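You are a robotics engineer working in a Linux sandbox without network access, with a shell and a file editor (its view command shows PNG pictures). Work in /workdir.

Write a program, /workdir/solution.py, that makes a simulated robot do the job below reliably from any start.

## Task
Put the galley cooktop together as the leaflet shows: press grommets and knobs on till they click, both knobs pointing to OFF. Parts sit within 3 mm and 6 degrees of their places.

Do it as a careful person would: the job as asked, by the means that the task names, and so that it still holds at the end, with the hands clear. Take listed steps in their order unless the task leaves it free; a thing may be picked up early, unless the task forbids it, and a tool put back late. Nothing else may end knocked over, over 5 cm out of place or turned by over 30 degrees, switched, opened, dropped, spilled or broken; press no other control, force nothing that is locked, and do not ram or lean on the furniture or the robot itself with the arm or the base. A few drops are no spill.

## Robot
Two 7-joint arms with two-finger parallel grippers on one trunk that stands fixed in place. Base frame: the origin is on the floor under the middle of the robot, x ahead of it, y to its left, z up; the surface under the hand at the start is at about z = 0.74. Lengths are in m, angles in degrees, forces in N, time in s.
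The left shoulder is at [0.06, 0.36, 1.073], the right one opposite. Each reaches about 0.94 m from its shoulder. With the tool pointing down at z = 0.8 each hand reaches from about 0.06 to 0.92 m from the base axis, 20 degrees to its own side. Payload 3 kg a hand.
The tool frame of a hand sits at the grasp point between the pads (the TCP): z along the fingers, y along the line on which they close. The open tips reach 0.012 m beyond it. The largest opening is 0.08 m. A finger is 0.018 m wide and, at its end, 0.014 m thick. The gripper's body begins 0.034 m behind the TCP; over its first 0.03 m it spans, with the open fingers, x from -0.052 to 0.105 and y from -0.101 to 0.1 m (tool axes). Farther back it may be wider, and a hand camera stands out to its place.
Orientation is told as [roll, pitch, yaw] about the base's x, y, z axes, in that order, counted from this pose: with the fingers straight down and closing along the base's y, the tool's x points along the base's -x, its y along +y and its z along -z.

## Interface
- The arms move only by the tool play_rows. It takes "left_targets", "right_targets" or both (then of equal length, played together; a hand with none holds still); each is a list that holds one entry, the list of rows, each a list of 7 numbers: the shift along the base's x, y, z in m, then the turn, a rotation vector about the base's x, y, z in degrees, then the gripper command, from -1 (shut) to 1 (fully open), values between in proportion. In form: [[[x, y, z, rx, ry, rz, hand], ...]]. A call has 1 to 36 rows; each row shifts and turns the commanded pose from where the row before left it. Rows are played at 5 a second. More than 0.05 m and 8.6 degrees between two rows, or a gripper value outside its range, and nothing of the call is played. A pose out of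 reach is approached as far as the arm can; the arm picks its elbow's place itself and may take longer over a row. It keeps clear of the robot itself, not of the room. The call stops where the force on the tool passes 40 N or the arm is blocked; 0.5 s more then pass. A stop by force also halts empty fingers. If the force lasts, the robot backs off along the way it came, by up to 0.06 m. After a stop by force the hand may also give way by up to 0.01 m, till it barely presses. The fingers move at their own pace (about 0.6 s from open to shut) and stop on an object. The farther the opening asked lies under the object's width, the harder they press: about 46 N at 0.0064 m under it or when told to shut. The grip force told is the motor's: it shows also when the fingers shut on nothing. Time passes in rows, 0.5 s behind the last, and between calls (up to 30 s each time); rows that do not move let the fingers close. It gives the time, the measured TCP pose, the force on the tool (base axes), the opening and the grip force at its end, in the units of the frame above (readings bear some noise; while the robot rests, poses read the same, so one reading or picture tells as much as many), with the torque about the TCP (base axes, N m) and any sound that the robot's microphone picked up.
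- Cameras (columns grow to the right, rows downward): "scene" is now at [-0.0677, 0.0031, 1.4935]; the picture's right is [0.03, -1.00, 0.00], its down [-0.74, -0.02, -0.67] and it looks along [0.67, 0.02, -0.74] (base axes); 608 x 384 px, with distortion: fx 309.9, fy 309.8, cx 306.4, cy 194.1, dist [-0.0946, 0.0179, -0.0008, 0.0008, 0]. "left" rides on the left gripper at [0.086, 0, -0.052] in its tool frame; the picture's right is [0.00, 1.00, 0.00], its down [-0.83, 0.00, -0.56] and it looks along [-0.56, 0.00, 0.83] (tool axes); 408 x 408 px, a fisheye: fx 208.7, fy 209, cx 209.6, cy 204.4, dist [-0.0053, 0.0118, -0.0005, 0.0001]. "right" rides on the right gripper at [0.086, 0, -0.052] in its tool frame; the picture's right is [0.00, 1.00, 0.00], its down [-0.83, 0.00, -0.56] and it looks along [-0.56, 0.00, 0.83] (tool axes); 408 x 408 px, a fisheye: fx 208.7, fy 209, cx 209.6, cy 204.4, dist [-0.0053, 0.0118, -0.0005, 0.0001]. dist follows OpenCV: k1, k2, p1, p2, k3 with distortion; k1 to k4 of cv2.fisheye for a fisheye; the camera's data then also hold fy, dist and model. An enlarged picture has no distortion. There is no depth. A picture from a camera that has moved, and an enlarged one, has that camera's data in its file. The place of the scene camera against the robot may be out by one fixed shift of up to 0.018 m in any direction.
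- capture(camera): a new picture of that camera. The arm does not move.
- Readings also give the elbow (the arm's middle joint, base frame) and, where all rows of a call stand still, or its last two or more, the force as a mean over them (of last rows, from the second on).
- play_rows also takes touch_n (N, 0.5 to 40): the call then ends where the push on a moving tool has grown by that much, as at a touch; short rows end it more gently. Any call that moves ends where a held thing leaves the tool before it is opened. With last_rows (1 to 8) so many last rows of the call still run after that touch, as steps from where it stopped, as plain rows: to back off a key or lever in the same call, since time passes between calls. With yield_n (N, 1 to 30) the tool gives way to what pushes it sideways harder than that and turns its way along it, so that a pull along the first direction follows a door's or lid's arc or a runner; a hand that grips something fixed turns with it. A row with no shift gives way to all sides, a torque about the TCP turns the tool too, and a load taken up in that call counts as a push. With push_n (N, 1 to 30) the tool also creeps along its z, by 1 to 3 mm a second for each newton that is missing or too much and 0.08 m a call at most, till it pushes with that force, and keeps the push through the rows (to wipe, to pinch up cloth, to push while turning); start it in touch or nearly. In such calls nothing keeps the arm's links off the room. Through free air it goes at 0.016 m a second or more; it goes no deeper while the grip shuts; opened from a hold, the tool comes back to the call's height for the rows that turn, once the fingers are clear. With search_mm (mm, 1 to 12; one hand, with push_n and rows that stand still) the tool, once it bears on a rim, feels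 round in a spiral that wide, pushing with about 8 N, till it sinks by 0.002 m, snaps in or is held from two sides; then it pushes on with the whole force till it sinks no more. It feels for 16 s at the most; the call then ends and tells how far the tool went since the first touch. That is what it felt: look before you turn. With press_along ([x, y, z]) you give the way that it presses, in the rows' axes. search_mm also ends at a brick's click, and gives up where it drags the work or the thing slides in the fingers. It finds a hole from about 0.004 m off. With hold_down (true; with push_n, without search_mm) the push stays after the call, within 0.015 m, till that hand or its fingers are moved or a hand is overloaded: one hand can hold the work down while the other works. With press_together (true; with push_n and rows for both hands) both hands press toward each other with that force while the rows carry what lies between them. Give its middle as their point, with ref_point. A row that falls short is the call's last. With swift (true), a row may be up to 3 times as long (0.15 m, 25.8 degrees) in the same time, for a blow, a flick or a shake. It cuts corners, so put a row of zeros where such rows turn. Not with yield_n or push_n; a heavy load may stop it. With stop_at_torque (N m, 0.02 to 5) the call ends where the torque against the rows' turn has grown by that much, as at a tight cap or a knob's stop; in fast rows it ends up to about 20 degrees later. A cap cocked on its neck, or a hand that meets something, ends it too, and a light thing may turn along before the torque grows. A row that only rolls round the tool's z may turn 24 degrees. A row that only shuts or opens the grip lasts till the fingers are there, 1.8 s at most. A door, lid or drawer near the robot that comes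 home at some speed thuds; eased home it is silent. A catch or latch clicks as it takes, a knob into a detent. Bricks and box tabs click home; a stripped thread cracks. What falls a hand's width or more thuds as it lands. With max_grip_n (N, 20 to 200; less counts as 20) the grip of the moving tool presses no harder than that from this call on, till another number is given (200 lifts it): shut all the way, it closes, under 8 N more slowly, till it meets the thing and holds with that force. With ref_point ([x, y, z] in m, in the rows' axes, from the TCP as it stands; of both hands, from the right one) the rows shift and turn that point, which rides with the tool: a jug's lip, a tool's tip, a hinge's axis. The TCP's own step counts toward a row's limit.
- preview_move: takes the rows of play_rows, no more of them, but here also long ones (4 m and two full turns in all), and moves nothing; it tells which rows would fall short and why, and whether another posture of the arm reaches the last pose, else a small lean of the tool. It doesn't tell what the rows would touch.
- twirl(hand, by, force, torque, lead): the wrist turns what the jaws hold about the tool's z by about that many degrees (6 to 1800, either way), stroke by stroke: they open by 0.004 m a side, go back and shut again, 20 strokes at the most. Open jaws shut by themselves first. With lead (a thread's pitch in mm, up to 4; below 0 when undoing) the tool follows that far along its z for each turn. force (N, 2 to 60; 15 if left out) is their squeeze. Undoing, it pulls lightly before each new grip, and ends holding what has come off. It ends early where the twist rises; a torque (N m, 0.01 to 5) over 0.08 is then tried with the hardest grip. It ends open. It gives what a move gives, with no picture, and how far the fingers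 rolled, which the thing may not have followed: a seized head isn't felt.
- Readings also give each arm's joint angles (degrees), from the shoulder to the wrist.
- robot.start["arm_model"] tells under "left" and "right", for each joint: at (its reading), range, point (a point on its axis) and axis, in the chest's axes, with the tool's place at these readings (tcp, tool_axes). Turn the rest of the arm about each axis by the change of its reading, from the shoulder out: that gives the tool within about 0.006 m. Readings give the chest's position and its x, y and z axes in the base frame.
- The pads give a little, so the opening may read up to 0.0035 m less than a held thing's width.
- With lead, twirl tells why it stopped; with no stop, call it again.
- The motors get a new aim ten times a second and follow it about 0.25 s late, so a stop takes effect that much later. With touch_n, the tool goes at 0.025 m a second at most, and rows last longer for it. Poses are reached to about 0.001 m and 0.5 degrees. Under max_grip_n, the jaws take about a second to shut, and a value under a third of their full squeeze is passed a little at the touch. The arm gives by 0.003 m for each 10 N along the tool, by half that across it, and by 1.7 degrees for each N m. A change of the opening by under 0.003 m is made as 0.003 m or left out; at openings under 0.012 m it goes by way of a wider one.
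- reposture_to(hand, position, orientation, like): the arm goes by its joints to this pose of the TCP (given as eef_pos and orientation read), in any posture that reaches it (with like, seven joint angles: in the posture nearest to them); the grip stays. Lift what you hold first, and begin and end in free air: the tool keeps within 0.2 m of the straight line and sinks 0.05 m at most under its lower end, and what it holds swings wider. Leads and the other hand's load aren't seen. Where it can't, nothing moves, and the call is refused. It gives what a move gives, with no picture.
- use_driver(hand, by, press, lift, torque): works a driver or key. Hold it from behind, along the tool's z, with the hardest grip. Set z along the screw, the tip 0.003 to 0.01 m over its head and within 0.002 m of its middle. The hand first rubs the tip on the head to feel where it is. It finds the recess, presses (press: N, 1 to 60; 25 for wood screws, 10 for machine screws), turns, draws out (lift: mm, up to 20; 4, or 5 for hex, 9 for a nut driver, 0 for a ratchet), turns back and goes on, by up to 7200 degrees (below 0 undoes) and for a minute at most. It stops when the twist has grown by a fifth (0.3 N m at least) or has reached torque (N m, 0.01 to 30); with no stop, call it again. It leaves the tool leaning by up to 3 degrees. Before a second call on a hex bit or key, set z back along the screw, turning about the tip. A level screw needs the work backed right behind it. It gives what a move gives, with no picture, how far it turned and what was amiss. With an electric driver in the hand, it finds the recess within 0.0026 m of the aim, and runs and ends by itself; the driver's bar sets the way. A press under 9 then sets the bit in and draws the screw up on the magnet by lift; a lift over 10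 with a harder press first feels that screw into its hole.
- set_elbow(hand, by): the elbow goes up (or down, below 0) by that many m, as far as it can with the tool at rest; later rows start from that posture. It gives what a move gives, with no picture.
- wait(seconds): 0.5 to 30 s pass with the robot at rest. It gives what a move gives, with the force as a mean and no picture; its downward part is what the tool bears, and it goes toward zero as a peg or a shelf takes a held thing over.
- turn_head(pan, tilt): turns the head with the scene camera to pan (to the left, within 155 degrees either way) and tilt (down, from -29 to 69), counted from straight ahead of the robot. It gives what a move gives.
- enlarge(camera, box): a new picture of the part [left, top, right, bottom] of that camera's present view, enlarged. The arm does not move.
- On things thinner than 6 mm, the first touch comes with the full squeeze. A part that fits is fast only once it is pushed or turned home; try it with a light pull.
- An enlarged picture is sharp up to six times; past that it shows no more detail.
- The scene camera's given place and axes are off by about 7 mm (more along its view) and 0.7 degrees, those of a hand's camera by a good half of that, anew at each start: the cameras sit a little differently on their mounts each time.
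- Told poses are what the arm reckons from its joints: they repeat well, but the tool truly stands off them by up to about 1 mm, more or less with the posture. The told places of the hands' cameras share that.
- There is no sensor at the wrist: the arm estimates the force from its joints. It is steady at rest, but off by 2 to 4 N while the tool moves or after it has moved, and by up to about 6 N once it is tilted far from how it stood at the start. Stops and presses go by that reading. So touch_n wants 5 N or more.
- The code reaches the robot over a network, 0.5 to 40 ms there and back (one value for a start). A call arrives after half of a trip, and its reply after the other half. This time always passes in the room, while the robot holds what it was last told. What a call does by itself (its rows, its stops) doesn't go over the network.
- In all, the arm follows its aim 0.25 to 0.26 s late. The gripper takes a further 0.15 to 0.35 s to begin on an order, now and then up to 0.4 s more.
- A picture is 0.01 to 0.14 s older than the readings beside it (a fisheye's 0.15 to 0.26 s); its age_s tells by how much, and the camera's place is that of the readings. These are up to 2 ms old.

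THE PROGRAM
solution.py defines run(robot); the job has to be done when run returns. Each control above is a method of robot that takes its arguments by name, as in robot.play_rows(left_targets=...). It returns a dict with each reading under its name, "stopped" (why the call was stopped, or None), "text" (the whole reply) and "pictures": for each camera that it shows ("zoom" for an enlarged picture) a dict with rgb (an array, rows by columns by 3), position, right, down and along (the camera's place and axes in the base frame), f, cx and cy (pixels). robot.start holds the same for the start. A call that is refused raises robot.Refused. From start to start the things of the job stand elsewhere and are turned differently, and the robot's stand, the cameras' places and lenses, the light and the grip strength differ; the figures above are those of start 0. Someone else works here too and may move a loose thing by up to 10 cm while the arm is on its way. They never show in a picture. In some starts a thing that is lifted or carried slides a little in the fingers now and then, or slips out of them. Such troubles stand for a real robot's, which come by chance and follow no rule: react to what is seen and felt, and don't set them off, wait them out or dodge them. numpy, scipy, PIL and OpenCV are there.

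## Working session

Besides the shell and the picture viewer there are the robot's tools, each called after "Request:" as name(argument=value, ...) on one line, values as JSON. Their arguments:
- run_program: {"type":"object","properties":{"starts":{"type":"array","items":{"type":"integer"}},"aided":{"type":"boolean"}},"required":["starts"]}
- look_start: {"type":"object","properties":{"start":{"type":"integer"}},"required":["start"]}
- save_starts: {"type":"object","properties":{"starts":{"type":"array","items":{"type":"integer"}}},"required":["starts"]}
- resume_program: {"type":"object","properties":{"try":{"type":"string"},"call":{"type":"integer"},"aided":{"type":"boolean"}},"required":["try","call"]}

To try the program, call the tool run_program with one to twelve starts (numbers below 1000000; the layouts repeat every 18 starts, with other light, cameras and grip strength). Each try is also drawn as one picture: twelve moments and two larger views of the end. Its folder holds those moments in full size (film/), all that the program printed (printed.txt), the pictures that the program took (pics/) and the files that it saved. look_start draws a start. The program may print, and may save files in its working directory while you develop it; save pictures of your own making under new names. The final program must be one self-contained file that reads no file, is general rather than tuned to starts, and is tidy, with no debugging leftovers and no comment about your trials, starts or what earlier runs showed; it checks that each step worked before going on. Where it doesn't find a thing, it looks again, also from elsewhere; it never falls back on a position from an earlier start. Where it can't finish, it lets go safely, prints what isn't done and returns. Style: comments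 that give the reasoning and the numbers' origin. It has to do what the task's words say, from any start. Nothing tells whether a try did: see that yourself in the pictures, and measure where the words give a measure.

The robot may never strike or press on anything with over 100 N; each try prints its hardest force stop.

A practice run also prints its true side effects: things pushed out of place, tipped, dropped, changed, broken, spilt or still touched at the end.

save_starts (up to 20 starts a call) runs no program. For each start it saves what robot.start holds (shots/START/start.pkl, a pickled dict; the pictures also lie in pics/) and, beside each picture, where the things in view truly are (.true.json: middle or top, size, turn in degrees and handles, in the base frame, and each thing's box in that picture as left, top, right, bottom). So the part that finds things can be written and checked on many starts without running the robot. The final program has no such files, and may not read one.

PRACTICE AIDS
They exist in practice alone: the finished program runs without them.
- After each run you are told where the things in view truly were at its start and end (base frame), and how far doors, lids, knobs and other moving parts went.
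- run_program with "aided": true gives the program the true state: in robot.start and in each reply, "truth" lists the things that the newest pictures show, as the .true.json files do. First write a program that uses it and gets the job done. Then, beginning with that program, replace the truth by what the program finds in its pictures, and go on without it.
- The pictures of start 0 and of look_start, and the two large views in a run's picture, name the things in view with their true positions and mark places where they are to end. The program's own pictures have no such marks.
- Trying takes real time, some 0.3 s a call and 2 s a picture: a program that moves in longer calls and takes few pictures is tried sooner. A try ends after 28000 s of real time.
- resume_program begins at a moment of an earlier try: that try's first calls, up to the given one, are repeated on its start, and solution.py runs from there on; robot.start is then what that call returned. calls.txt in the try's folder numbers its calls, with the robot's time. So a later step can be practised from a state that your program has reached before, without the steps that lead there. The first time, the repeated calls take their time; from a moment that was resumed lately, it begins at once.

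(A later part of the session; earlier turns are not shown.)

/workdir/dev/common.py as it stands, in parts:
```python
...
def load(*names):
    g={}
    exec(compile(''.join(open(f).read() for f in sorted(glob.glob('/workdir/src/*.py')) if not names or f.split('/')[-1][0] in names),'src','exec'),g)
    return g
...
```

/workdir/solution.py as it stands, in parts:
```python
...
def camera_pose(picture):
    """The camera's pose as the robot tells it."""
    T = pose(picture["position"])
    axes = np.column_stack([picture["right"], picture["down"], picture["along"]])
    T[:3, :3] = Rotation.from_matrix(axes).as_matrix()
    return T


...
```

View /workdir/dev/m.png

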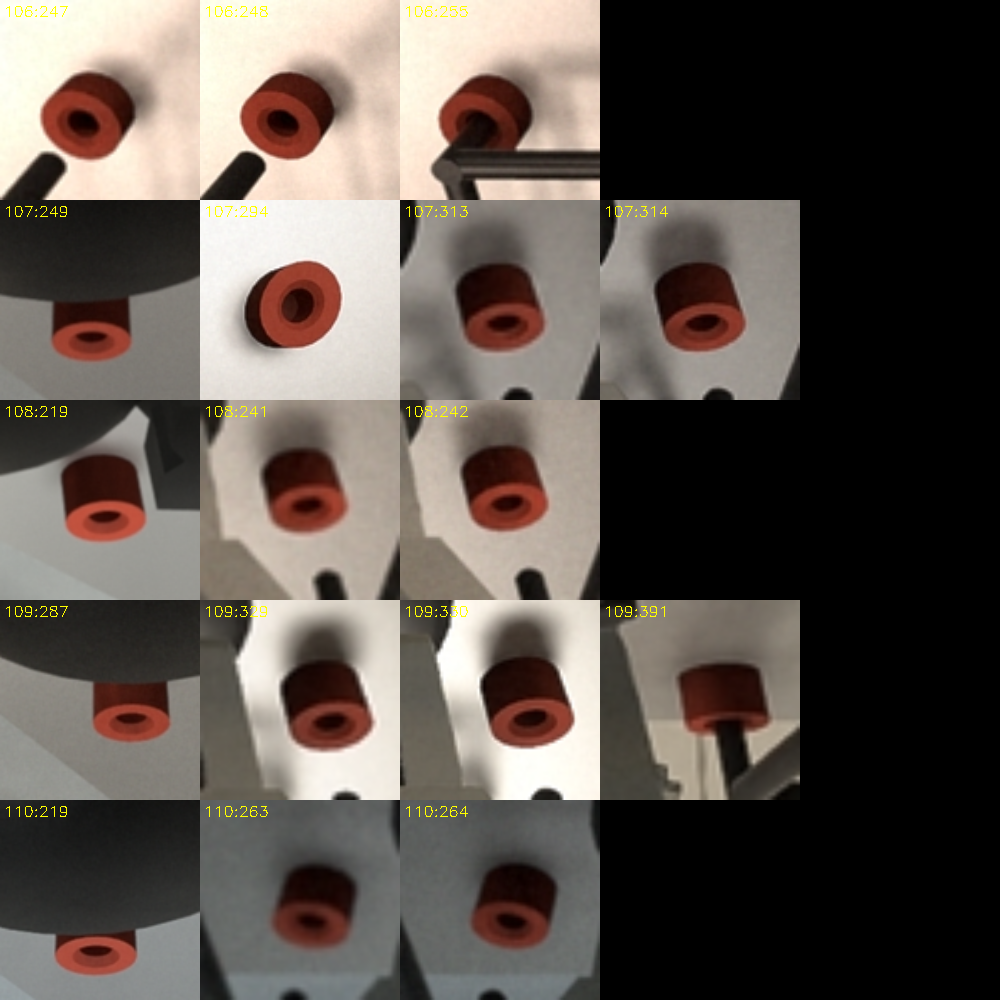

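Request:
run_program(starts=[112,113,114,115,116,117,5003,20011,77777,123457,400009,999983], aided=false)

```text
start 112: the program ran to its end; ended at 364 s after 334 calls; force stops 0; side effects: none; picture: runs/023_start112/film.png
truly, at the start (base frame, m): pan support middle [0.419, 0.394, 0.772], turned -59.0 degrees; pan support middle [0.622, 0.369, 0.768], turned 80.0 degrees; large burner crown middle [0.625, -0.216, 0.759], turned 92.0 degrees; large burner disc middle [0.634, -0.303, 0.756], turned -102.0 degrees; small burner crown middle [0.506, -0.209, 0.759], turned -2.0 degrees; small burner disc middle [0.475, -0.295, 0.756], turned -90.0 degrees; knob bezel middle [0.405, -0.205, 0.753], turned -90.0 degrees; knob bezel middle [0.405, -0.29, 0.753], turned -90.0 degrees; rubber grommet middle [0.311, -0.108, 0.758], turned 96.0 degrees; rubber grommet middle [0.335, -0.306, 0.758], turned 91.0 degrees; rubber grommet middle [0.306, -0.416, 0.748], turned 177.0 degrees; rubber grommet middle [0.6, -0.373, 0.758], turned 28.0 degrees; cooktop knob middle [0.335, -0.205, 0.762], turned -40.0 degrees; cooktop knob middle [0.405, -0.411, 0.758], turned -93.0 degrees; galley cooktop leaflet middle [0.796, -0.005, 0.873], turned -85.0 degrees; cooktop body middle [0.46, 0.03, 0.783], turned -90.0 degrees
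truly, at the end (base frame, m): pan support middle [0.493, 0.112, 0.821], turned 0.0 degrees; pan support middle [0.492, -0.052, 0.821], turned 0.0 degrees; large burner crown middle [0.493, 0.112, 0.809], turned 167.0 degrees; large burner disc middle [0.493, 0.111, 0.821], turned -57.0 degrees; small burner crown middle [0.492, -0.052, 0.809], turned -17.0 degrees; small burner disc middle [0.493, -0.052, 0.821], turned -61.0 degrees; knob bezel middle [0.374, 0.09, 0.801], turned -45.0 degrees; knob bezel middle [0.374, -0.029, 0.801], turned -90.0 degrees; rubber grommet middle [0.435, 0.006, 0.798], turned 134.0 degrees; rubber grommet middle [0.435, 0.17, 0.798], turned 136.0 degrees; rubber grommet middle [0.55, -0.109, 0.798], turned 103.0 degrees; rubber grommet middle [0.55, 0.055, 0.798], turned 73.0 degrees; cooktop knob middle [0.374, 0.09, 0.819], turned -90.0 degrees; cooktop knob middle [0.374, -0.03, 0.819], turned -90.0 degrees
The cooktop is put together.

start 113: the program ran to its end; ended at 425 s after 357 calls; force stops 0; side effects: none; picture: runs/023_start113/film.png
truly, at the start (base frame, m): pan support middle [0.519, 0.386, 0.772], turned 154.0 degrees; pan support middle [0.73, 0.351, 0.772], turned 169.0 degrees; large burner crown middle [0.748, -0.332, 0.759], turned 61.0 degrees; large burner disc middle [0.735, -0.226, 0.756], turned -123.0 degrees; small burner crown middle [0.574, -0.362, 0.753], turned -27.0 degrees; small burner disc middle [0.625, -0.245, 0.756], turned -90.0 degrees; knob bezel middle [0.565, -0.125, 0.753], turned -4.0 degrees; knob bezel middle [0.554, -0.211, 0.753], turned 73.0 degrees; rubber grommet middle [0.654, -0.333, 0.758], turned 56.0 degrees; rubber grommet middle [0.551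, -0.292, 0.758], turned 77.0 degrees; rubber grommet middle [0.613, -0.184, 0.758], turned -45.0 degrees; rubber grommet middle [0.83, -0.167, 0.748], turned 65.0 degrees; cooktop knob middle [0.472, -0.258, 0.762], turned -94.0 degrees; cooktop knob middle [0.447, -0.334, 0.759], turned -127.0 degrees; cooktop body middle [0.61, 0.08, 0.783], turned -90.0 degrees; cooktop kit board middle [0.62, 0.08, 0.75], turned -90.0 degrees
truly, at the end (base frame, m): pan support middle [0.642, 0.162, 0.821], turned -180.0 degrees; pan support middle [0.642, -0.002, 0.821], turned 90.0 degrees; large burner crown middle [0.643, 0.162, 0.809], turned -149.0 degrees; large burner disc middle [0.643, 0.162, 0.821], turned -93.0 degrees; small burner crown middle [0.643, -0.002, 0.809], turned -26.0 degrees; small burner disc middle [0.643, -0.002, 0.821], turned -76.0 degrees; knob bezel middle [0.524, 0.14, 0.801], turned -34.0 degrees; knob bezel middle [0.524, 0.02, 0.801], turned 73.0 degrees; rubber grommet middle [0.7, -0.06, 0.798], turned 91.0 degrees; rubber grommet middle [0.7, 0.104, 0.798], turned -160.0 degrees; rubber grommet middle [0.585, 0.219, 0.798], turned 108.0 degrees; rubber grommet middle [0.585, 0.055, 0.798], turned 56.0 degrees; cooktop knob middle [0.524, 0.02, 0.819], turned -90.0 degrees; cooktop knob middle [0.524, 0.14, 0.819], turned -90.0 degrees
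The cooktop is put together.

start 114: the program ran to its end; ended at 545 s after 406 calls; force stops 1, the hardest at 42 N; side effects: none; picture: runs/023_start114/film.png
truly, at the start (base frame, m): pan support middle [0.33, 0.389, 0.768], turned -56.0 degrees; pan support middle [0.509, 0.368, 0.772], turned 24.0 degrees; large burner crown middle [0.538, -0.389, 0.759], turned -9.0 degrees; large burner disc middle [0.504, -0.199, 0.756], turned -24.0 degrees; small burner crown middle [0.425, -0.205, 0.759], turned -90.0 degrees; small burner disc middle [0.425, -0.295, 0.756], turned -90.0 degrees; knob bezel middle [0.248, -0.035, 0.751], turned -84.0 degrees; knob bezel middle [0.434, -0.405, 0.751], turned -127.0 degrees; rubber grommet middle [0.339, -0.348, 0.758], turned -45.0 degrees; rubber grommet middle [0.376, -0.399, 0.758], turned 95.0 degrees; rubber grommet middle [0.258, -0.214, 0.758], turned 80.0 degrees; rubber grommet middle [0.566, -0.283, 0.758], turned 122.0 degrees; cooktop knob middle [0.339, -0.197, 0.762], turned 96.0 degrees; cooktop knob middle [0.28, -0.328, 0.762], turned -45.0 degrees; galley cooktop leaflet middle [0.731, 0.127, 0.873], turned -98.0 degrees; cooktop body middle [0.41, 0.03, 0.783], turned -90.0 degrees
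truly, at the end (base frame, m): pan support middle [0.442, 0.112, 0.821], turned -90.0 degrees; pan support middle [0.443, -0.052, 0.821], turned -90.0 degrees; large burner crown middle [0.442, 0.112, 0.809], turned 51.0 degrees; large burner disc middle [0.442, 0.112, 0.821], turned -24.0 degrees; small burner crown middle [0.442, -0.052, 0.809], turned -75.0 degrees; small burner disc middle [0.443, -0.052, 0.821], turned -60.0 degrees; knob bezel middle [0.324, -0.03, 0.801], turned -175.0 degrees; knob bezel middle [0.325, 0.09, 0.801], turned 41.0 degrees; rubber grommet middle [0.5, -0.11, 0.798], turned -15.0 degrees; rubber grommet middle [0.385, 0.005, 0.798], turned 120.0 degrees; rubber grommet middle [0.5, 0.054, 0.798], turned 100.0 degrees; rubber grommet middle [0.385, 0.169, 0.798], turned -134.0 degrees; cooktop knob middle [0.324, 0.09, 0.819], turned -90.0 degrees; cooktop knob middle [0.324, -0.03, 0.819], turned -88.0 degrees
Looking round again: the grommet isn't where it was seen.
The cooktop is put together.

start 115: the program ran to its end; ended at 408 s after 360 calls; force stops 0; side effects: none; picture: runs/023_start115/film.png
truly, at the start (base frame, m): pan support middle [0.479, 0.415, 0.772], turned -43.0 degrees; pan support middle [0.679, 0.411, 0.768], turned -31.0 degrees; large burner crown middle [0.61, -0.155, 0.759], turned -90.0 degrees; large burner disc middle [0.698, -0.223, 0.752], turned 160.0 degrees; small burner crown middle [0.525, -0.155, 0.759], turned -90.0 degrees; small burner disc middle [0.525, -0.245, 0.756], turned -90.0 degrees; knob bezel middle [0.455, -0.155, 0.753], turned -90.0 degrees; knob bezel middle [0.417, -0.354, 0.752], turned 66.0 degrees; rubber grommet middle [0.406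, -0.145, 0.758], turned -50.0 degrees; rubber grommet middle [0.356, -0.312, 0.758], turned -112.0 degrees; rubber grommet middle [0.572, -0.34, 0.758], turned 102.0 degrees; rubber grommet middle [0.633, -0.262, 0.758], turned -111.0 degrees; cooktop knob middle [0.496, -0.362, 0.758], turned -37.0 degrees; cooktop knob middle [0.44, -0.236, 0.762], turned 24.0 degrees; cooktop body middle [0.51, 0.08, 0.783], turned -90.0 degrees; cooktop kit board middle [0.52, 0.08, 0.75], turned -90.0 degrees
truly, at the end (base frame, m): pan support middle [0.542, 0.162, 0.821], turned 0.0 degrees; pan support middle [0.543, -0.002, 0.821], turned -90.0 degrees; large burner crown middle [0.542, 0.162, 0.809], turned -104.0 degrees; large burner disc middle [0.542, 0.161, 0.821], turned -168.0 degrees; small burner crown middle [0.542, -0.002, 0.809], turned -106.0 degrees; small burner disc middle [0.542, -0.001, 0.821], turned -60.0 degrees; knob bezel middle [0.425, 0.02, 0.801], turned -150.0 degrees; knob bezel middle [0.424, 0.14, 0.801], turned -129.0 degrees; rubber grommet middle [0.6, 0.105, 0.798], turned -47.0 degrees; rubber grommet middle [0.485, 0.22, 0.798], turned -61.0 degrees; rubber grommet middle [0.485, 0.056, 0.798], turned 75.0 degrees; rubber grommet middle [0.6, -0.059, 0.798], turned -96.0 degrees; cooktop knob middle [0.424, 0.02, 0.819], turned -90.0 degrees; cooktop knob middle [0.424, 0.14, 0.819], turned -91.0 degrees
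Looking round again: the large burner disc can't be fitted as it is held.
The cooktop is put together.

start 116: the program ran to its end; ended at 421 s after 366 calls; force stops 0; side effects: none; picture: runs/023_start116/film.png
truly, at the start (base frame, m): pan support middle [0.379, 0.319, 0.772], turned 177.0 degrees; pan support middle [0.599, 0.293, 0.772], turned 119.0 degrees; large burner crown middle [0.613, -0.254, 0.759], turned -113.0 degrees; large burner disc middle [0.586, -0.347, 0.756], turned -169.0 degrees; small burner crown middle [0.512, -0.27, 0.759], turned -97.0 degrees; small burner disc middle [0.475, -0.345, 0.756], turned -90.0 degrees; knob bezel middle [0.405, -0.255, 0.753], turned -90.0 degrees; knob bezel middle [0.405, -0.34, 0.753], turned -90.0 degrees; rubber grommet middle [0.355, -0.415, 0.759], turned -90.0 degrees; rubber grommet middle [0.39, -0.385, 0.757], turned -174.0 degrees; rubber grommet middle [0.457, -0.462, 0.749], turned 85.0 degrees; rubber grommet middle [0.649, -0.323, 0.749], turned -81.0 degrees; cooktop knob middle [0.295, -0.02, 0.759], turned -57.0 degrees; cooktop knob middle [0.306, -0.354, 0.762], turned 121.0 degrees; galley cooktop leaflet middle [0.817, 0.001, 0.873], turned -91.0 degrees; cooktop body middle [0.46, -0.02, 0.783], turned -90.0 degrees
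truly, at the end (base frame, m): pan support middle [0.492, 0.063, 0.821], turned -90.0 degrees; pan support middle [0.493, -0.102, 0.821], turned 90.0 degrees; large burner crown middle [0.493, 0.062, 0.809], turned -129.0 degrees; large burner disc middle [0.493, 0.063, 0.821], turned -128.0 degrees; small burner crown middle [0.492, -0.102, 0.809], turned -111.0 degrees; small burner disc middle [0.492, -0.102, 0.821], turned -58.0 degrees; knob bezel middle [0.374, -0.079, 0.801], turned -90.0 degrees; knob bezel middle [0.374, 0.04, 0.801], turned -46.0 degrees; rubber grommet middle [0.55, 0.005, 0.798], turned 61.0 degrees; rubber grommet middle [0.435, 0.12, 0.798], turned -59.0 degrees; rubber grommet middle [0.55, -0.159, 0.798], turned -135.0 degrees; rubber grommet middle [0.435, -0.044, 0.798], turned -16.0 degrees; cooktop knob middle [0.374, -0.08, 0.819], turned -89.0 degrees; cooktop knob middle [0.374, 0.04, 0.819], turned -90.0 degrees
The cooktop is put together.

start 117: the program ran to its end; ended at 479 s after 390 calls; force stops 1, the hardest at 40 N; side effects: none; picture: runs/023_start117/film.png
truly, at the start (base frame, m): pan support middle [0.573, 0.517, 0.768], turned -131.0 degrees; pan support middle [0.765, 0.446, 0.772], turned -128.0 degrees; large burner crown middle [0.769, -0.119, 0.759], turned 3.0 degrees; large burner disc middle [0.826, -0.285, 0.756], turned -33.0 degrees; small burner crown middle [0.678, -0.117, 0.759], turned 37.0 degrees; small burner disc middle [0.675, -0.195, 0.756], turned -90.0 degrees; knob bezel middle [0.605, -0.105, 0.753], turned -90.0 degrees; knob bezel middle [0.605, -0.19, 0.753], turned -90.0 degrees; rubber grommet middle [0.65, -0.284, 0.758], turned -157.0 degrees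; rubber grommet middle [0.522, -0.309, 0.749], turned -53.0 degrees; rubber grommet middle [0.553, -0.234, 0.757], turned 10.0 degrees; rubber grommet middle [0.832, -0.162, 0.758], turned -90.0 degrees; cooktop knob middle [0.523, -0.089, 0.762], turned 93.0 degrees; cooktop knob middle [0.494, -0.202, 0.758], turned 25.0 degrees; cooktop body middle [0.66, 0.13, 0.783], turned -90.0 degrees; cooktop kit board middle [0.67, 0.13, 0.75], turned -90.0 degrees
truly, at the end (base frame, m): pan support middle [0.692, 0.212, 0.821], turned -90.0 degrees; pan support middle [0.693, 0.048, 0.821], turned -180.0 degrees; large burner crown middle [0.693, 0.212, 0.809], turned 62.0 degrees; large burner disc middle [0.693, 0.212, 0.821], turned 12.0 degrees; small burner crown middle [0.693, 0.048, 0.809], turned 23.0 degrees; small burner disc middle [0.693, 0.048, 0.821], turned -60.0 degrees; knob bezel middle [0.574, 0.069, 0.801], turned -60.0 degrees; knob bezel middle [0.575, 0.19, 0.801], turned -60.0 degrees; rubber grommet middle [0.635, 0.105, 0.798], turned -106.0 degrees; rubber grommet middle [0.635, 0.269, 0.798], turned 135.0 degrees; rubber grommet middle [0.75, 0.154, 0.798], turned 48.0 degrees; rubber grommet middle [0.75, -0.01, 0.798], turned -52.0 degrees; cooktop knob middle [0.574, 0.19, 0.819], turned -90.0 degrees; cooktop knob middle [0.574, 0.07, 0.819], turned -90.0 degrees
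Looking round again: the large burner crown keeps shifting in the hand.
The cooktop is put together.

start 5003: the program ran to its end; ended at 429 s after 373 calls; force stops 0; side effects: none; picture: runs/023_start5003/film.png
truly, at the start (base frame, m): pan support middle [0.344, 0.428, 0.772], turned -177.0 degrees; pan support middle [0.535, 0.404, 0.772], turned 122.0 degrees; large burner crown middle [0.598, -0.212, 0.754], turned 158.0 degrees; large burner disc middle [0.584, -0.075, 0.756], turned 2.0 degrees; small burner crown middle [0.425, -0.155, 0.759], turned -90.0 degrees; small burner disc middle [0.425, -0.245, 0.756], turned -90.0 degrees; knob bezel middle [0.356, -0.354, 0.752], turned -3.0 degrees; knob bezel middle [0.25, -0.353, 0.75], turned 25.0 degrees; rubber grommet middle [0.305, -0.315, 0.759], turned -90.0 degrees; rubber grommet middle [0.365, -0.202, 0.758], turned -91.0 degrees; rubber grommet middle [0.449, -0.369, 0.748], turned 155.0 degrees; rubber grommet middle [0.562, -0.338, 0.758], turned -8.0 degrees; cooktop knob middle [0.244, 0.096, 0.758], turned -88.0 degrees; cooktop knob middle [0.274, -0.25, 0.762], turned -116.0 degrees; galley cooktop leaflet middle [0.763, 0.154, 0.873], turned -82.0 degrees; cooktop body middle [0.41, 0.08, 0.783], turned -90.0 degrees
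truly, at the end (base frame, m): pan support middle [0.443, 0.163, 0.821], turned 0.0 degrees; pan support middle [0.442, -0.001, 0.821], turned 90.0 degrees; large burner crown middle [0.442, 0.163, 0.809], turned -125.0 degrees; large burner disc middle [0.442, 0.163, 0.821], turned -73.0 degrees; small burner crown middle [0.443, -0.002, 0.809], turned -105.0 degrees; small burner disc middle [0.443, -0.002, 0.821], turned -60.0 degrees; knob bezel middle [0.324, 0.14, 0.801], turned 161.0 degrees; knob bezel middle [0.325, 0.021, 0.801], turned -119.0 degrees; rubber grommet middle [0.5, -0.059, 0.798], turned -77.0 degrees; rubber grommet middle [0.385, 0.22, 0.798], turned 134.0 degrees; rubber grommet middle [0.385, 0.056, 0.798], turned 59.0 degrees; cooktop knob middle [0.324, 0.14, 0.819], turned -91.0 degrees; cooktop knob middle [0.324, 0.02, 0.819], turned -90.0 degrees
The cooktop is put together.

start 20011: the program ran to its end; ended at 491 s after 411 calls; force stops 0; side effects: none; picture: runs/023_start20011/film.png
truly, at the start (base frame, m): pan support middle [0.461, 0.378, 0.772], turned -124.0 degrees; pan support middle [0.668, 0.301, 0.772], turned 177.0 degrees; large burner crown middle [0.701, -0.41, 0.756], turned 38.0 degrees; large burner disc middle [0.696, -0.266, 0.756], turned 23.0 degrees; small burner crown middle [0.576, -0.176, 0.759], turned -179.0 degrees; small burner disc middle [0.575, -0.295, 0.756], turned -90.0 degrees; knob bezel middle [0.505, -0.205, 0.753], turned -90.0 degrees; knob bezel middle [0.47, -0.279, 0.753], turned 139.0 degrees; rubber grommet middle [0.545, -0.399, 0.758], turned 82.0 degrees; rubber grommet middle [0.466, -0.334, 0.758], turned -5.0 degrees; rubber grommet middle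 [0.591, -0.365, 0.759], turned -90.0 degrees; rubber grommet middle [0.727, -0.334, 0.758], turned -167.0 degrees; cooktop knob middle [0.41, -0.371, 0.762], turned 9.0 degrees; cooktop knob middle [0.397, -0.265, 0.76], turned 159.0 degrees; cooktop body middle [0.56, 0.03, 0.783], turned -90.0 degrees; cooktop kit board middle [0.57, 0.03, 0.75], turned -90.0 degrees
truly, at the end (base frame, m): pan support middle [0.592, 0.112, 0.821], turned -90.0 degrees; pan support middle [0.592, -0.052, 0.821], turned 0.0 degrees; large burner crown middle [0.593, 0.112, 0.809], turned -172.0 degrees; large burner disc middle [0.593, 0.112, 0.821], turned 51.0 degrees; small burner crown middle [0.593, -0.052, 0.809], turned 135.0 degrees; small burner disc middle [0.593, -0.052, 0.821], turned -75.0 degrees; knob bezel middle [0.474, -0.03, 0.801], turned -75.0 degrees; knob bezel middle [0.475, 0.09, 0.801], turned 153.0 degrees; rubber grommet middle [0.535, 0.17, 0.798], turned 90.0 degrees; rubber grommet middle [0.535, 0.006, 0.798], turned -44.0 degrees; rubber grommet middle [0.65, 0.054, 0.798], turned -48.0 degrees; rubber grommet middle [0.65, -0.11, 0.798], turned -136.0 degrees; cooktop knob middle [0.474, -0.03, 0.819], turned -90.0 degrees; cooktop knob middle [0.474, 0.09, 0.819], turned -90.0 degrees
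Looking round again: the grommet doesn't sit right.
Looking round again: the pan support slipped out of the left hand.
Looking round again: the bezel slipped out of the left hand.
The cooktop is put together.

start 77777: the program ran to its end; ended at 479 s after 388 calls; force stops 0; side effects: none; picture: runs/023_start77777/film.png
truly, at the start (base frame, m): pan support middle [0.344, 0.428, 0.772], turned -177.0 degrees; pan support middle [0.535, 0.404, 0.772], turned 122.0 degrees; large burner crown middle [0.597, -0.212, 0.754], turned 158.0 degrees; large burner disc middle [0.584, -0.075, 0.756], turned 2.0 degrees; small burner crown middle [0.425, -0.155, 0.759], turned -90.0 degrees; small burner disc middle [0.425, -0.245, 0.756], turned -90.0 degrees; knob bezel middle [0.356, -0.354, 0.752], turned -3.0 degrees; knob bezel middle [0.25, -0.353, 0.75], turned 25.0 degrees; rubber grommet middle [0.305, -0.315, 0.759], turned -90.0 degrees; rubber grommet middle [0.365, -0.202, 0.758], turned -91.0 degrees; rubber grommet middle [0.449, -0.369, 0.748], turned 155.0 degrees; rubber grommet middle [0.562, -0.338, 0.758], turned -8.0 degrees; cooktop knob middle [0.244, 0.096, 0.758], turned -88.0 degrees; cooktop knob middle [0.274, -0.25, 0.762], turned -116.0 degrees; galley cooktop leaflet middle [0.763, 0.154, 0.873], turned -82.0 degrees; cooktop body middle [0.41, 0.08, 0.783], turned -90.0 degrees
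truly, at the end (base frame, m): pan support middle [0.443, -0.002, 0.821], turned 0.0 degrees; pan support middle [0.442, 0.162, 0.821], turned 90.0 degrees; large burner crown middle [0.443, 0.162, 0.809], turned -125.0 degrees; large burner disc middle [0.442, 0.162, 0.821], turned -73.0 degrees; small burner crown middle [0.443, -0.002, 0.809], turned -106.0 degrees; small burner disc middle [0.443, -0.002, 0.821], turned -61.0 degrees; knob bezel middle [0.324, 0.02, 0.801], turned -3.0 degrees; knob bezel middle [0.324, 0.14, 0.801], turned -99.0 degrees; rubber grommet middle [0.5, -0.059, 0.798], turned -73.0 degrees; rubber grommet middle [0.385, 0.056, 0.798], turned 62.0 degrees; cooktop knob middle [0.324, 0.14, 0.819], turned -93.0 degrees; cooktop knob middle [0.324, 0.02, 0.819], turned -90.0 degrees
Looking round again: the grommet slipped out of the right hand.
The cooktop is put together.

start 123457: the program ran to its end; ended at 374 s after 329 calls; force stops 0; side effects: none; picture: runs/023_start123457/film.png
truly, at the start (base frame, m): pan support middle [0.461, 0.378, 0.772], turned -124.0 degrees; pan support middle [0.668, 0.301, 0.772], turned 177.0 degrees; large burner crown middle [0.701, -0.41, 0.756], turned 38.0 degrees; large burner disc middle [0.696, -0.266, 0.756], turned 23.0 degrees; small burner crown middle [0.576, -0.176, 0.759], turned -179.0 degrees; small burner disc middle [0.575, -0.295, 0.756], turned -90.0 degrees; knob bezel middle [0.505, -0.205, 0.753], turned -90.0 degrees; knob bezel middle [0.47, -0.279, 0.753], turned 139.0 degrees; rubber grommet middle [0.545, -0.399, 0.758], turned 82.0 degrees; rubber grommet middle [0.466, -0.334, 0.758], turned -5.0 degrees; rubber grommet middle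 [0.591, -0.365, 0.759], turned -90.0 degrees; rubber grommet middle [0.727, -0.334, 0.758], turned -167.0 degrees; cooktop knob middle [0.41, -0.371, 0.762], turned 9.0 degrees; cooktop knob middle [0.397, -0.265, 0.76], turned 159.0 degrees; cooktop body middle [0.56, 0.03, 0.783], turned -90.0 degrees; cooktop kit board middle [0.57, 0.03, 0.75], turned -90.0 degrees
truly, at the end (base frame, m): pan support middle [0.592, 0.112, 0.821], turned -90.0 degrees; pan support middle [0.592, -0.052, 0.821], turned 90.0 degrees; large burner crown middle [0.592, 0.112, 0.809], turned -167.0 degrees; large burner disc middle [0.592, 0.113, 0.821], turned 52.0 degrees; small burner crown middle [0.593, -0.052, 0.809], turned 135.0 degrees; small burner disc middle [0.593, -0.052, 0.821], turned -76.0 degrees; knob bezel middle [0.474, 0.089, 0.801], turned -44.0 degrees; knob bezel middle [0.475, -0.03, 0.801], turned 154.0 degrees; rubber grommet middle [0.535, 0.17, 0.798], turned 91.0 degrees; rubber grommet middle [0.535, 0.006, 0.798], turned -16.0 degrees; rubber grommet middle [0.65, 0.055, 0.798], turned -21.0 degrees; rubber grommet middle [0.65, -0.109, 0.798], turned -140.0 degrees; cooktop knob middle [0.474, -0.03, 0.819], turned -90.0 degrees; cooktop knob middle [0.474, 0.09, 0.819], turned -90.0 degrees
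The cooktop is put together.

start 400009: the program ran to its end; ended at 383 s after 330 calls; force stops 0; side effects: none; picture: runs/023_start400009/film.png
truly, at the start (base frame, m): pan support middle [0.461, 0.378, 0.772], turned -123.0 degrees; pan support middle [0.668, 0.301, 0.772], turned 177.0 degrees; large burner crown middle [0.701, -0.41, 0.756], turned 38.0 degrees; large burner disc middle [0.696, -0.266, 0.756], turned 23.0 degrees; small burner crown middle [0.576, -0.176, 0.759], turned -179.0 degrees; small burner disc middle [0.575, -0.295, 0.756], turned -90.0 degrees; knob bezel middle [0.505, -0.205, 0.753], turned -90.0 degrees; knob bezel middle [0.47, -0.279, 0.753], turned 139.0 degrees; rubber grommet middle [0.545, -0.399, 0.758], turned 82.0 degrees; rubber grommet middle [0.466, -0.334, 0.758], turned -5.0 degrees; rubber grommet middle [0.591, -0.365, 0.759], turned -90.0 degrees; rubber grommet middle [0.727, -0.334, 0.758], turned -167.0 degrees; cooktop knob middle [0.41, -0.371, 0.762], turned 9.0 degrees; cooktop knob middle [0.398, -0.265, 0.76], turned 159.0 degrees; cooktop body middle [0.56, 0.03, 0.783], turned -90.0 degrees; cooktop kit board middle [0.57, 0.03, 0.75], turned -90.0 degrees
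truly, at the end (base frame, m): pan support middle [0.592, 0.112, 0.821], turned -90.0 degrees; pan support middle [0.593, -0.051, 0.821], turned 90.0 degrees; large burner crown middle [0.593, 0.112, 0.809], turned -173.0 degrees; large burner disc middle [0.593, 0.113, 0.821], turned 53.0 degrees; small burner crown middle [0.593, -0.052, 0.809], turned 136.0 degrees; small burner disc middle [0.593, -0.052, 0.821], turned -75.0 degrees; knob bezel middle [0.475, -0.03, 0.801], turned -75.0 degrees; knob bezel middle [0.475, 0.09, 0.801], turned -176.0 degrees; rubber grommet middle [0.65, -0.109, 0.798], turned 59.0 degrees; rubber grommet middle [0.535, 0.17, 0.798], turned -2.0 degrees; rubber grommet middle [0.65, 0.055, 0.798], turned -46.0 degrees; rubber grommet middle [0.535, 0.006, 0.798], turned -123.0 degrees; cooktop knob middle [0.474, -0.03, 0.819], turned -90.0 degrees; cooktop knob middle [0.474, 0.09, 0.819], turned -90.0 degrees
The cooktop is put together.

start 999983: the program ran to its end; ended at 510 s after 389 calls; force stops 0; side effects: none; picture: runs/023_start999983/film.png
truly, at the start (base frame, m): pan support middle [0.309, 0.377, 0.772], turned -66.0 degrees; pan support middle [0.569, 0.424, 0.772], turned -47.0 degrees; large burner crown middle [0.581, -0.02, 0.759], turned 176.0 degrees; large burner disc middle [0.501, -0.182, 0.756], turned -119.0 degrees; small burner crown middle [0.425, -0.155, 0.759], turned -90.0 degrees; small burner disc middle [0.425, -0.245, 0.756], turned -90.0 degrees; knob bezel middle [0.425, -0.352, 0.752], turned 142.0 degrees; knob bezel middle [0.355, -0.24, 0.753], turned -90.0 degrees; rubber grommet middle [0.278, -0.339, 0.758], turned 8.0 degrees; rubber grommet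 middle [0.339, -0.371, 0.748], turned -169.0 degrees; rubber grommet middle [0.234, -0.288, 0.748], turned -97.0 degrees; rubber grommet middle [0.57, -0.174, 0.758], turned -104.0 degrees; cooktop knob middle [0.243, -0.204, 0.758], turned -72.0 degrees; cooktop knob middle [0.344, -0.138, 0.762], turned 86.0 degrees; cooktop body middle [0.41, 0.08, 0.783], turned -90.0 degrees; cooktop kit board middle [0.42, 0.08, 0.75], turned -90.0 degrees
truly, at the end (base frame, m): pan support middle [0.442, 0.162, 0.821], turned -90.0 degrees; pan support middle [0.442, -0.002, 0.821], turned -90.0 degrees; large burner crown middle [0.443, 0.162, 0.809], turned 131.0 degrees; large burner disc middle [0.442, 0.162, 0.821], turned -90.0 degrees; small burner crown middle [0.442, -0.002, 0.809], turned -75.0 degrees; small burner disc middle [0.443, -0.002, 0.821], turned -74.0 degrees; knob bezel middle [0.324, 0.14, 0.801], turned -54.0 degrees; knob bezel middle [0.324, 0.02, 0.801], turned -75.0 degrees; rubber grommet middle [0.385, 0.055, 0.798], turned -88.0 degrees; rubber grommet middle [0.5, 0.104, 0.798], turned 17.0 degrees; rubber grommet middle [0.5, -0.06, 0.798], turned -134.0 degrees; rubber grommet middle [0.385, 0.219, 0.798], turned -90.0 degrees; cooktop knob middle [0.324, 0.14, 0.819], turned -90.0 degrees; cooktop knob middle [0.324, 0.02, 0.819], turned -90.0 degrees
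Looking round again: the grommet doesn't sit right.
The cooktop is put together.
```

```bash
cd /workdir && cmp solution.py final_019.py && cmp solution.py runs/023_start77777/solution.py && echo "solution.py is the file that ran" && cd dev && python - <<'E'
import cv2, glob, json, numpy as np, os
bx,by=.41,.08
rows=[]
for s,holes in ((77777,[(.0575,.082-.0575),(-.0575,.082+.0575)]),(5003,[(.0575,.082-.0575)])):
  for hx,hy in holes:
    P=np.array([bx+.0325+hx,by+hy,.803]); best=[]
    fs=sorted(glob.glob(f'/workdir/runs/023_start{s}/pics/*_zoom.png'))
    for f in fs[len(fs)*6//10:]:
        j=json.load(open(f[:-3]+'json')); d=P-j['position']; z=d@j['along']
        if z<=0: continue
        u,v=j['cx']+j['f']*(d@j['right'])/z, j['cy']+j['f']*(d@j['down'])/z
        im=cv2.imread(f); r=int(j['f']*.02/z)
        if r<u<im.shape[1]-r and r<v<im.shape[0]-r:
            c=cv2.resize(im[int(v)-r:int(v)+r,int(u)-r:int(u)+r],(200,200))
            red=((c[...,2]>1.6*c[...,1].astype(float))&(c[...,2]>50)).mean()
            if red>.02:
                cv2.putText(c,f'{s}:{os.path.basename(f)[:3]}',(3,16),0,.5,(0,255,255),1); best.append(c)
    best=best[-5:]; best+=[np.zeros((200,200,3),np.uint8)]*(5-len(best)); rows.append(np.hstack(best))
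cv2.imwrite('m.png',np.vstack(rows))
E
```

```text
solution.py is the file that ran
```

View /workdir/dev/m.png

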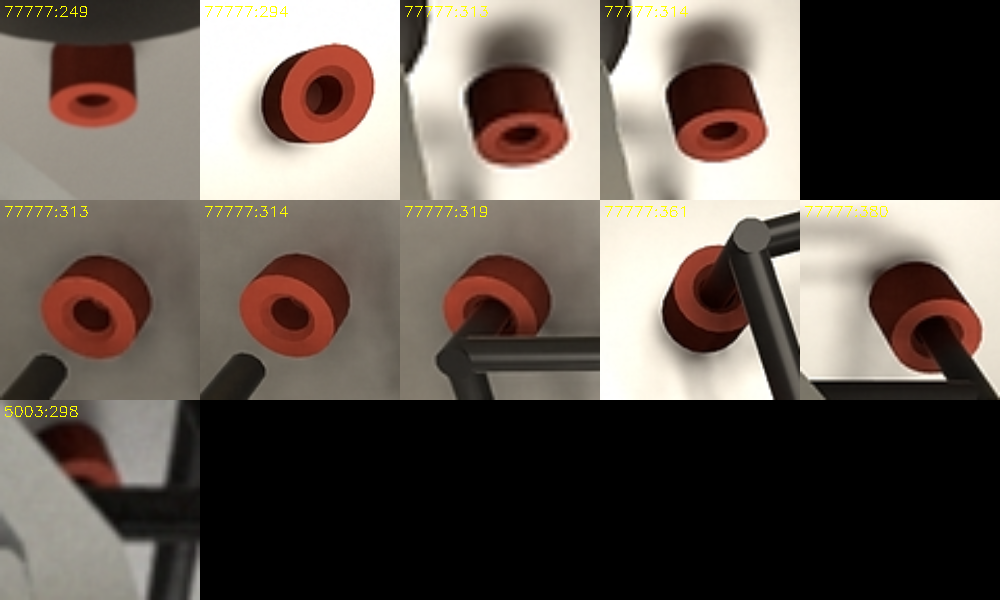

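View /workdir/runs/023_start77777/film.png

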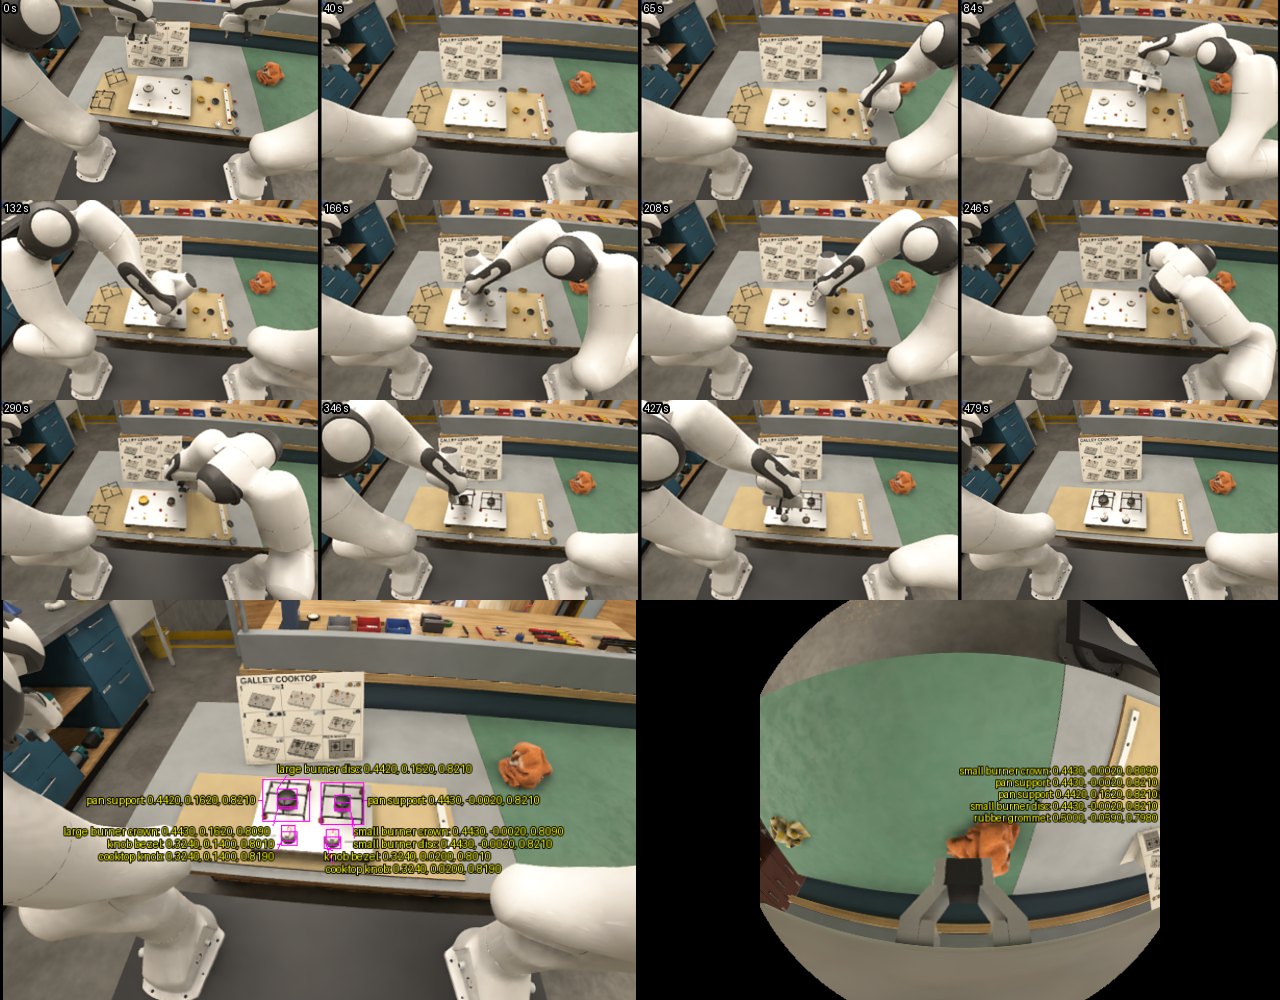

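```bash
cd /workdir/dev && python - <<'E'
import cv2, glob, json, numpy as np, os
P=np.array([.41+.0325+.0575,.08+.082-.0575,.803]); best=[]
for f in sorted(glob.glob('/workdir/runs/023_start5003/pics/*_zoom.png'))[12:]:
    j=json.load(open(f[:-3]+'json')); d=P-j['position']; z=d@j['along']
    if z<=0: continue
    u,v=j['cx']+j['f']*(d@j['right'])/z, j['cy']+j['f']*(d@j['down'])/z
    im=cv2.imread(f); r=int(j['f']*.016/z)
    if r<u<im.shape[1]-r and r<v<im.shape[0]-r:
        c=cv2.resize(im[int(v)-r:int(v)+r,int(u)-r:int(u)+r],(200,200))
        if ((c[...,2]>1.6*c[...,1].astype(float))&(c[...,2]>50)).mean()>.03:
            cv2.putText(c,os.path.basename(f)[:3],(3,16),0,.5,(0,255,255),1); best.append(c)
best=best[-12:]; best+=[np.zeros((200,200,3),np.uint8)]*(12-len(best))
cv2.imwrite('m.png',np.vstack([np.hstack(best[:6]),np.hstack(best[6:])]))
E
cd ../runs && grep -H -v "put together" 019_*/printed.txt 023_*/printed.txt | sed 's/.printed.txt:Looking round again//' ; grep -l "put together" 019_*/printed.txt 023_*/printed.txt | wc -l
```

```text
019_start100: the pan support slipped out of the left hand.
019_start101: the right arm was held up on its way.
019_start102: the small burner disc isn't where it was seen.
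019_start103: the large burner disc isn't where it was seen.
019_start104: the large burner disc isn't where it was seen.
019_start111: the small burner crown slipped out of the right hand.
023_start114: the grommet isn't where it was seen.
023_start115: the large burner disc can't be fitted as it is held.
023_start117: the large burner crown keeps shifting in the hand.
023_start20011: the grommet doesn't sit right.
023_start20011: the pan support slipped out of the left hand.
023_start20011: the bezel slipped out of the left hand.
023_start77777: the grommet slipped out of the right hand.
023_start999983: the grommet doesn't sit right.
24
```

View /workdir/dev/m.png

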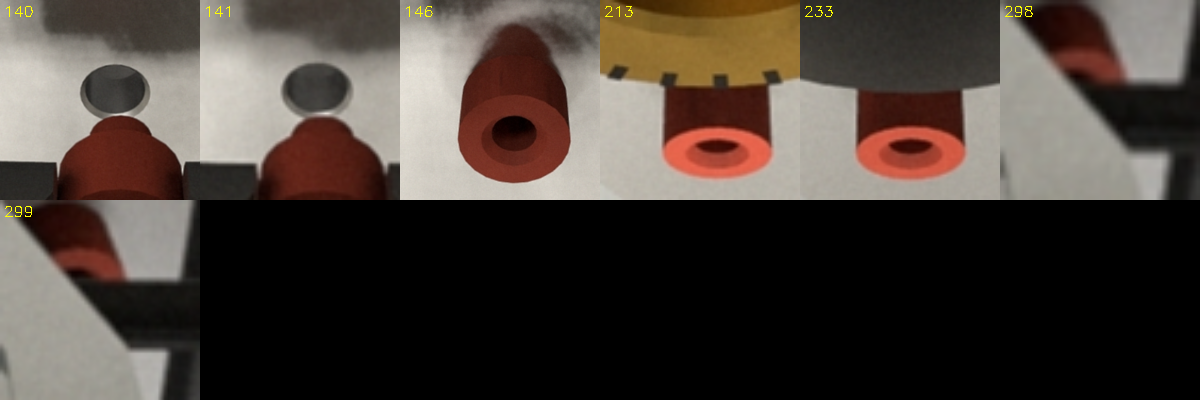

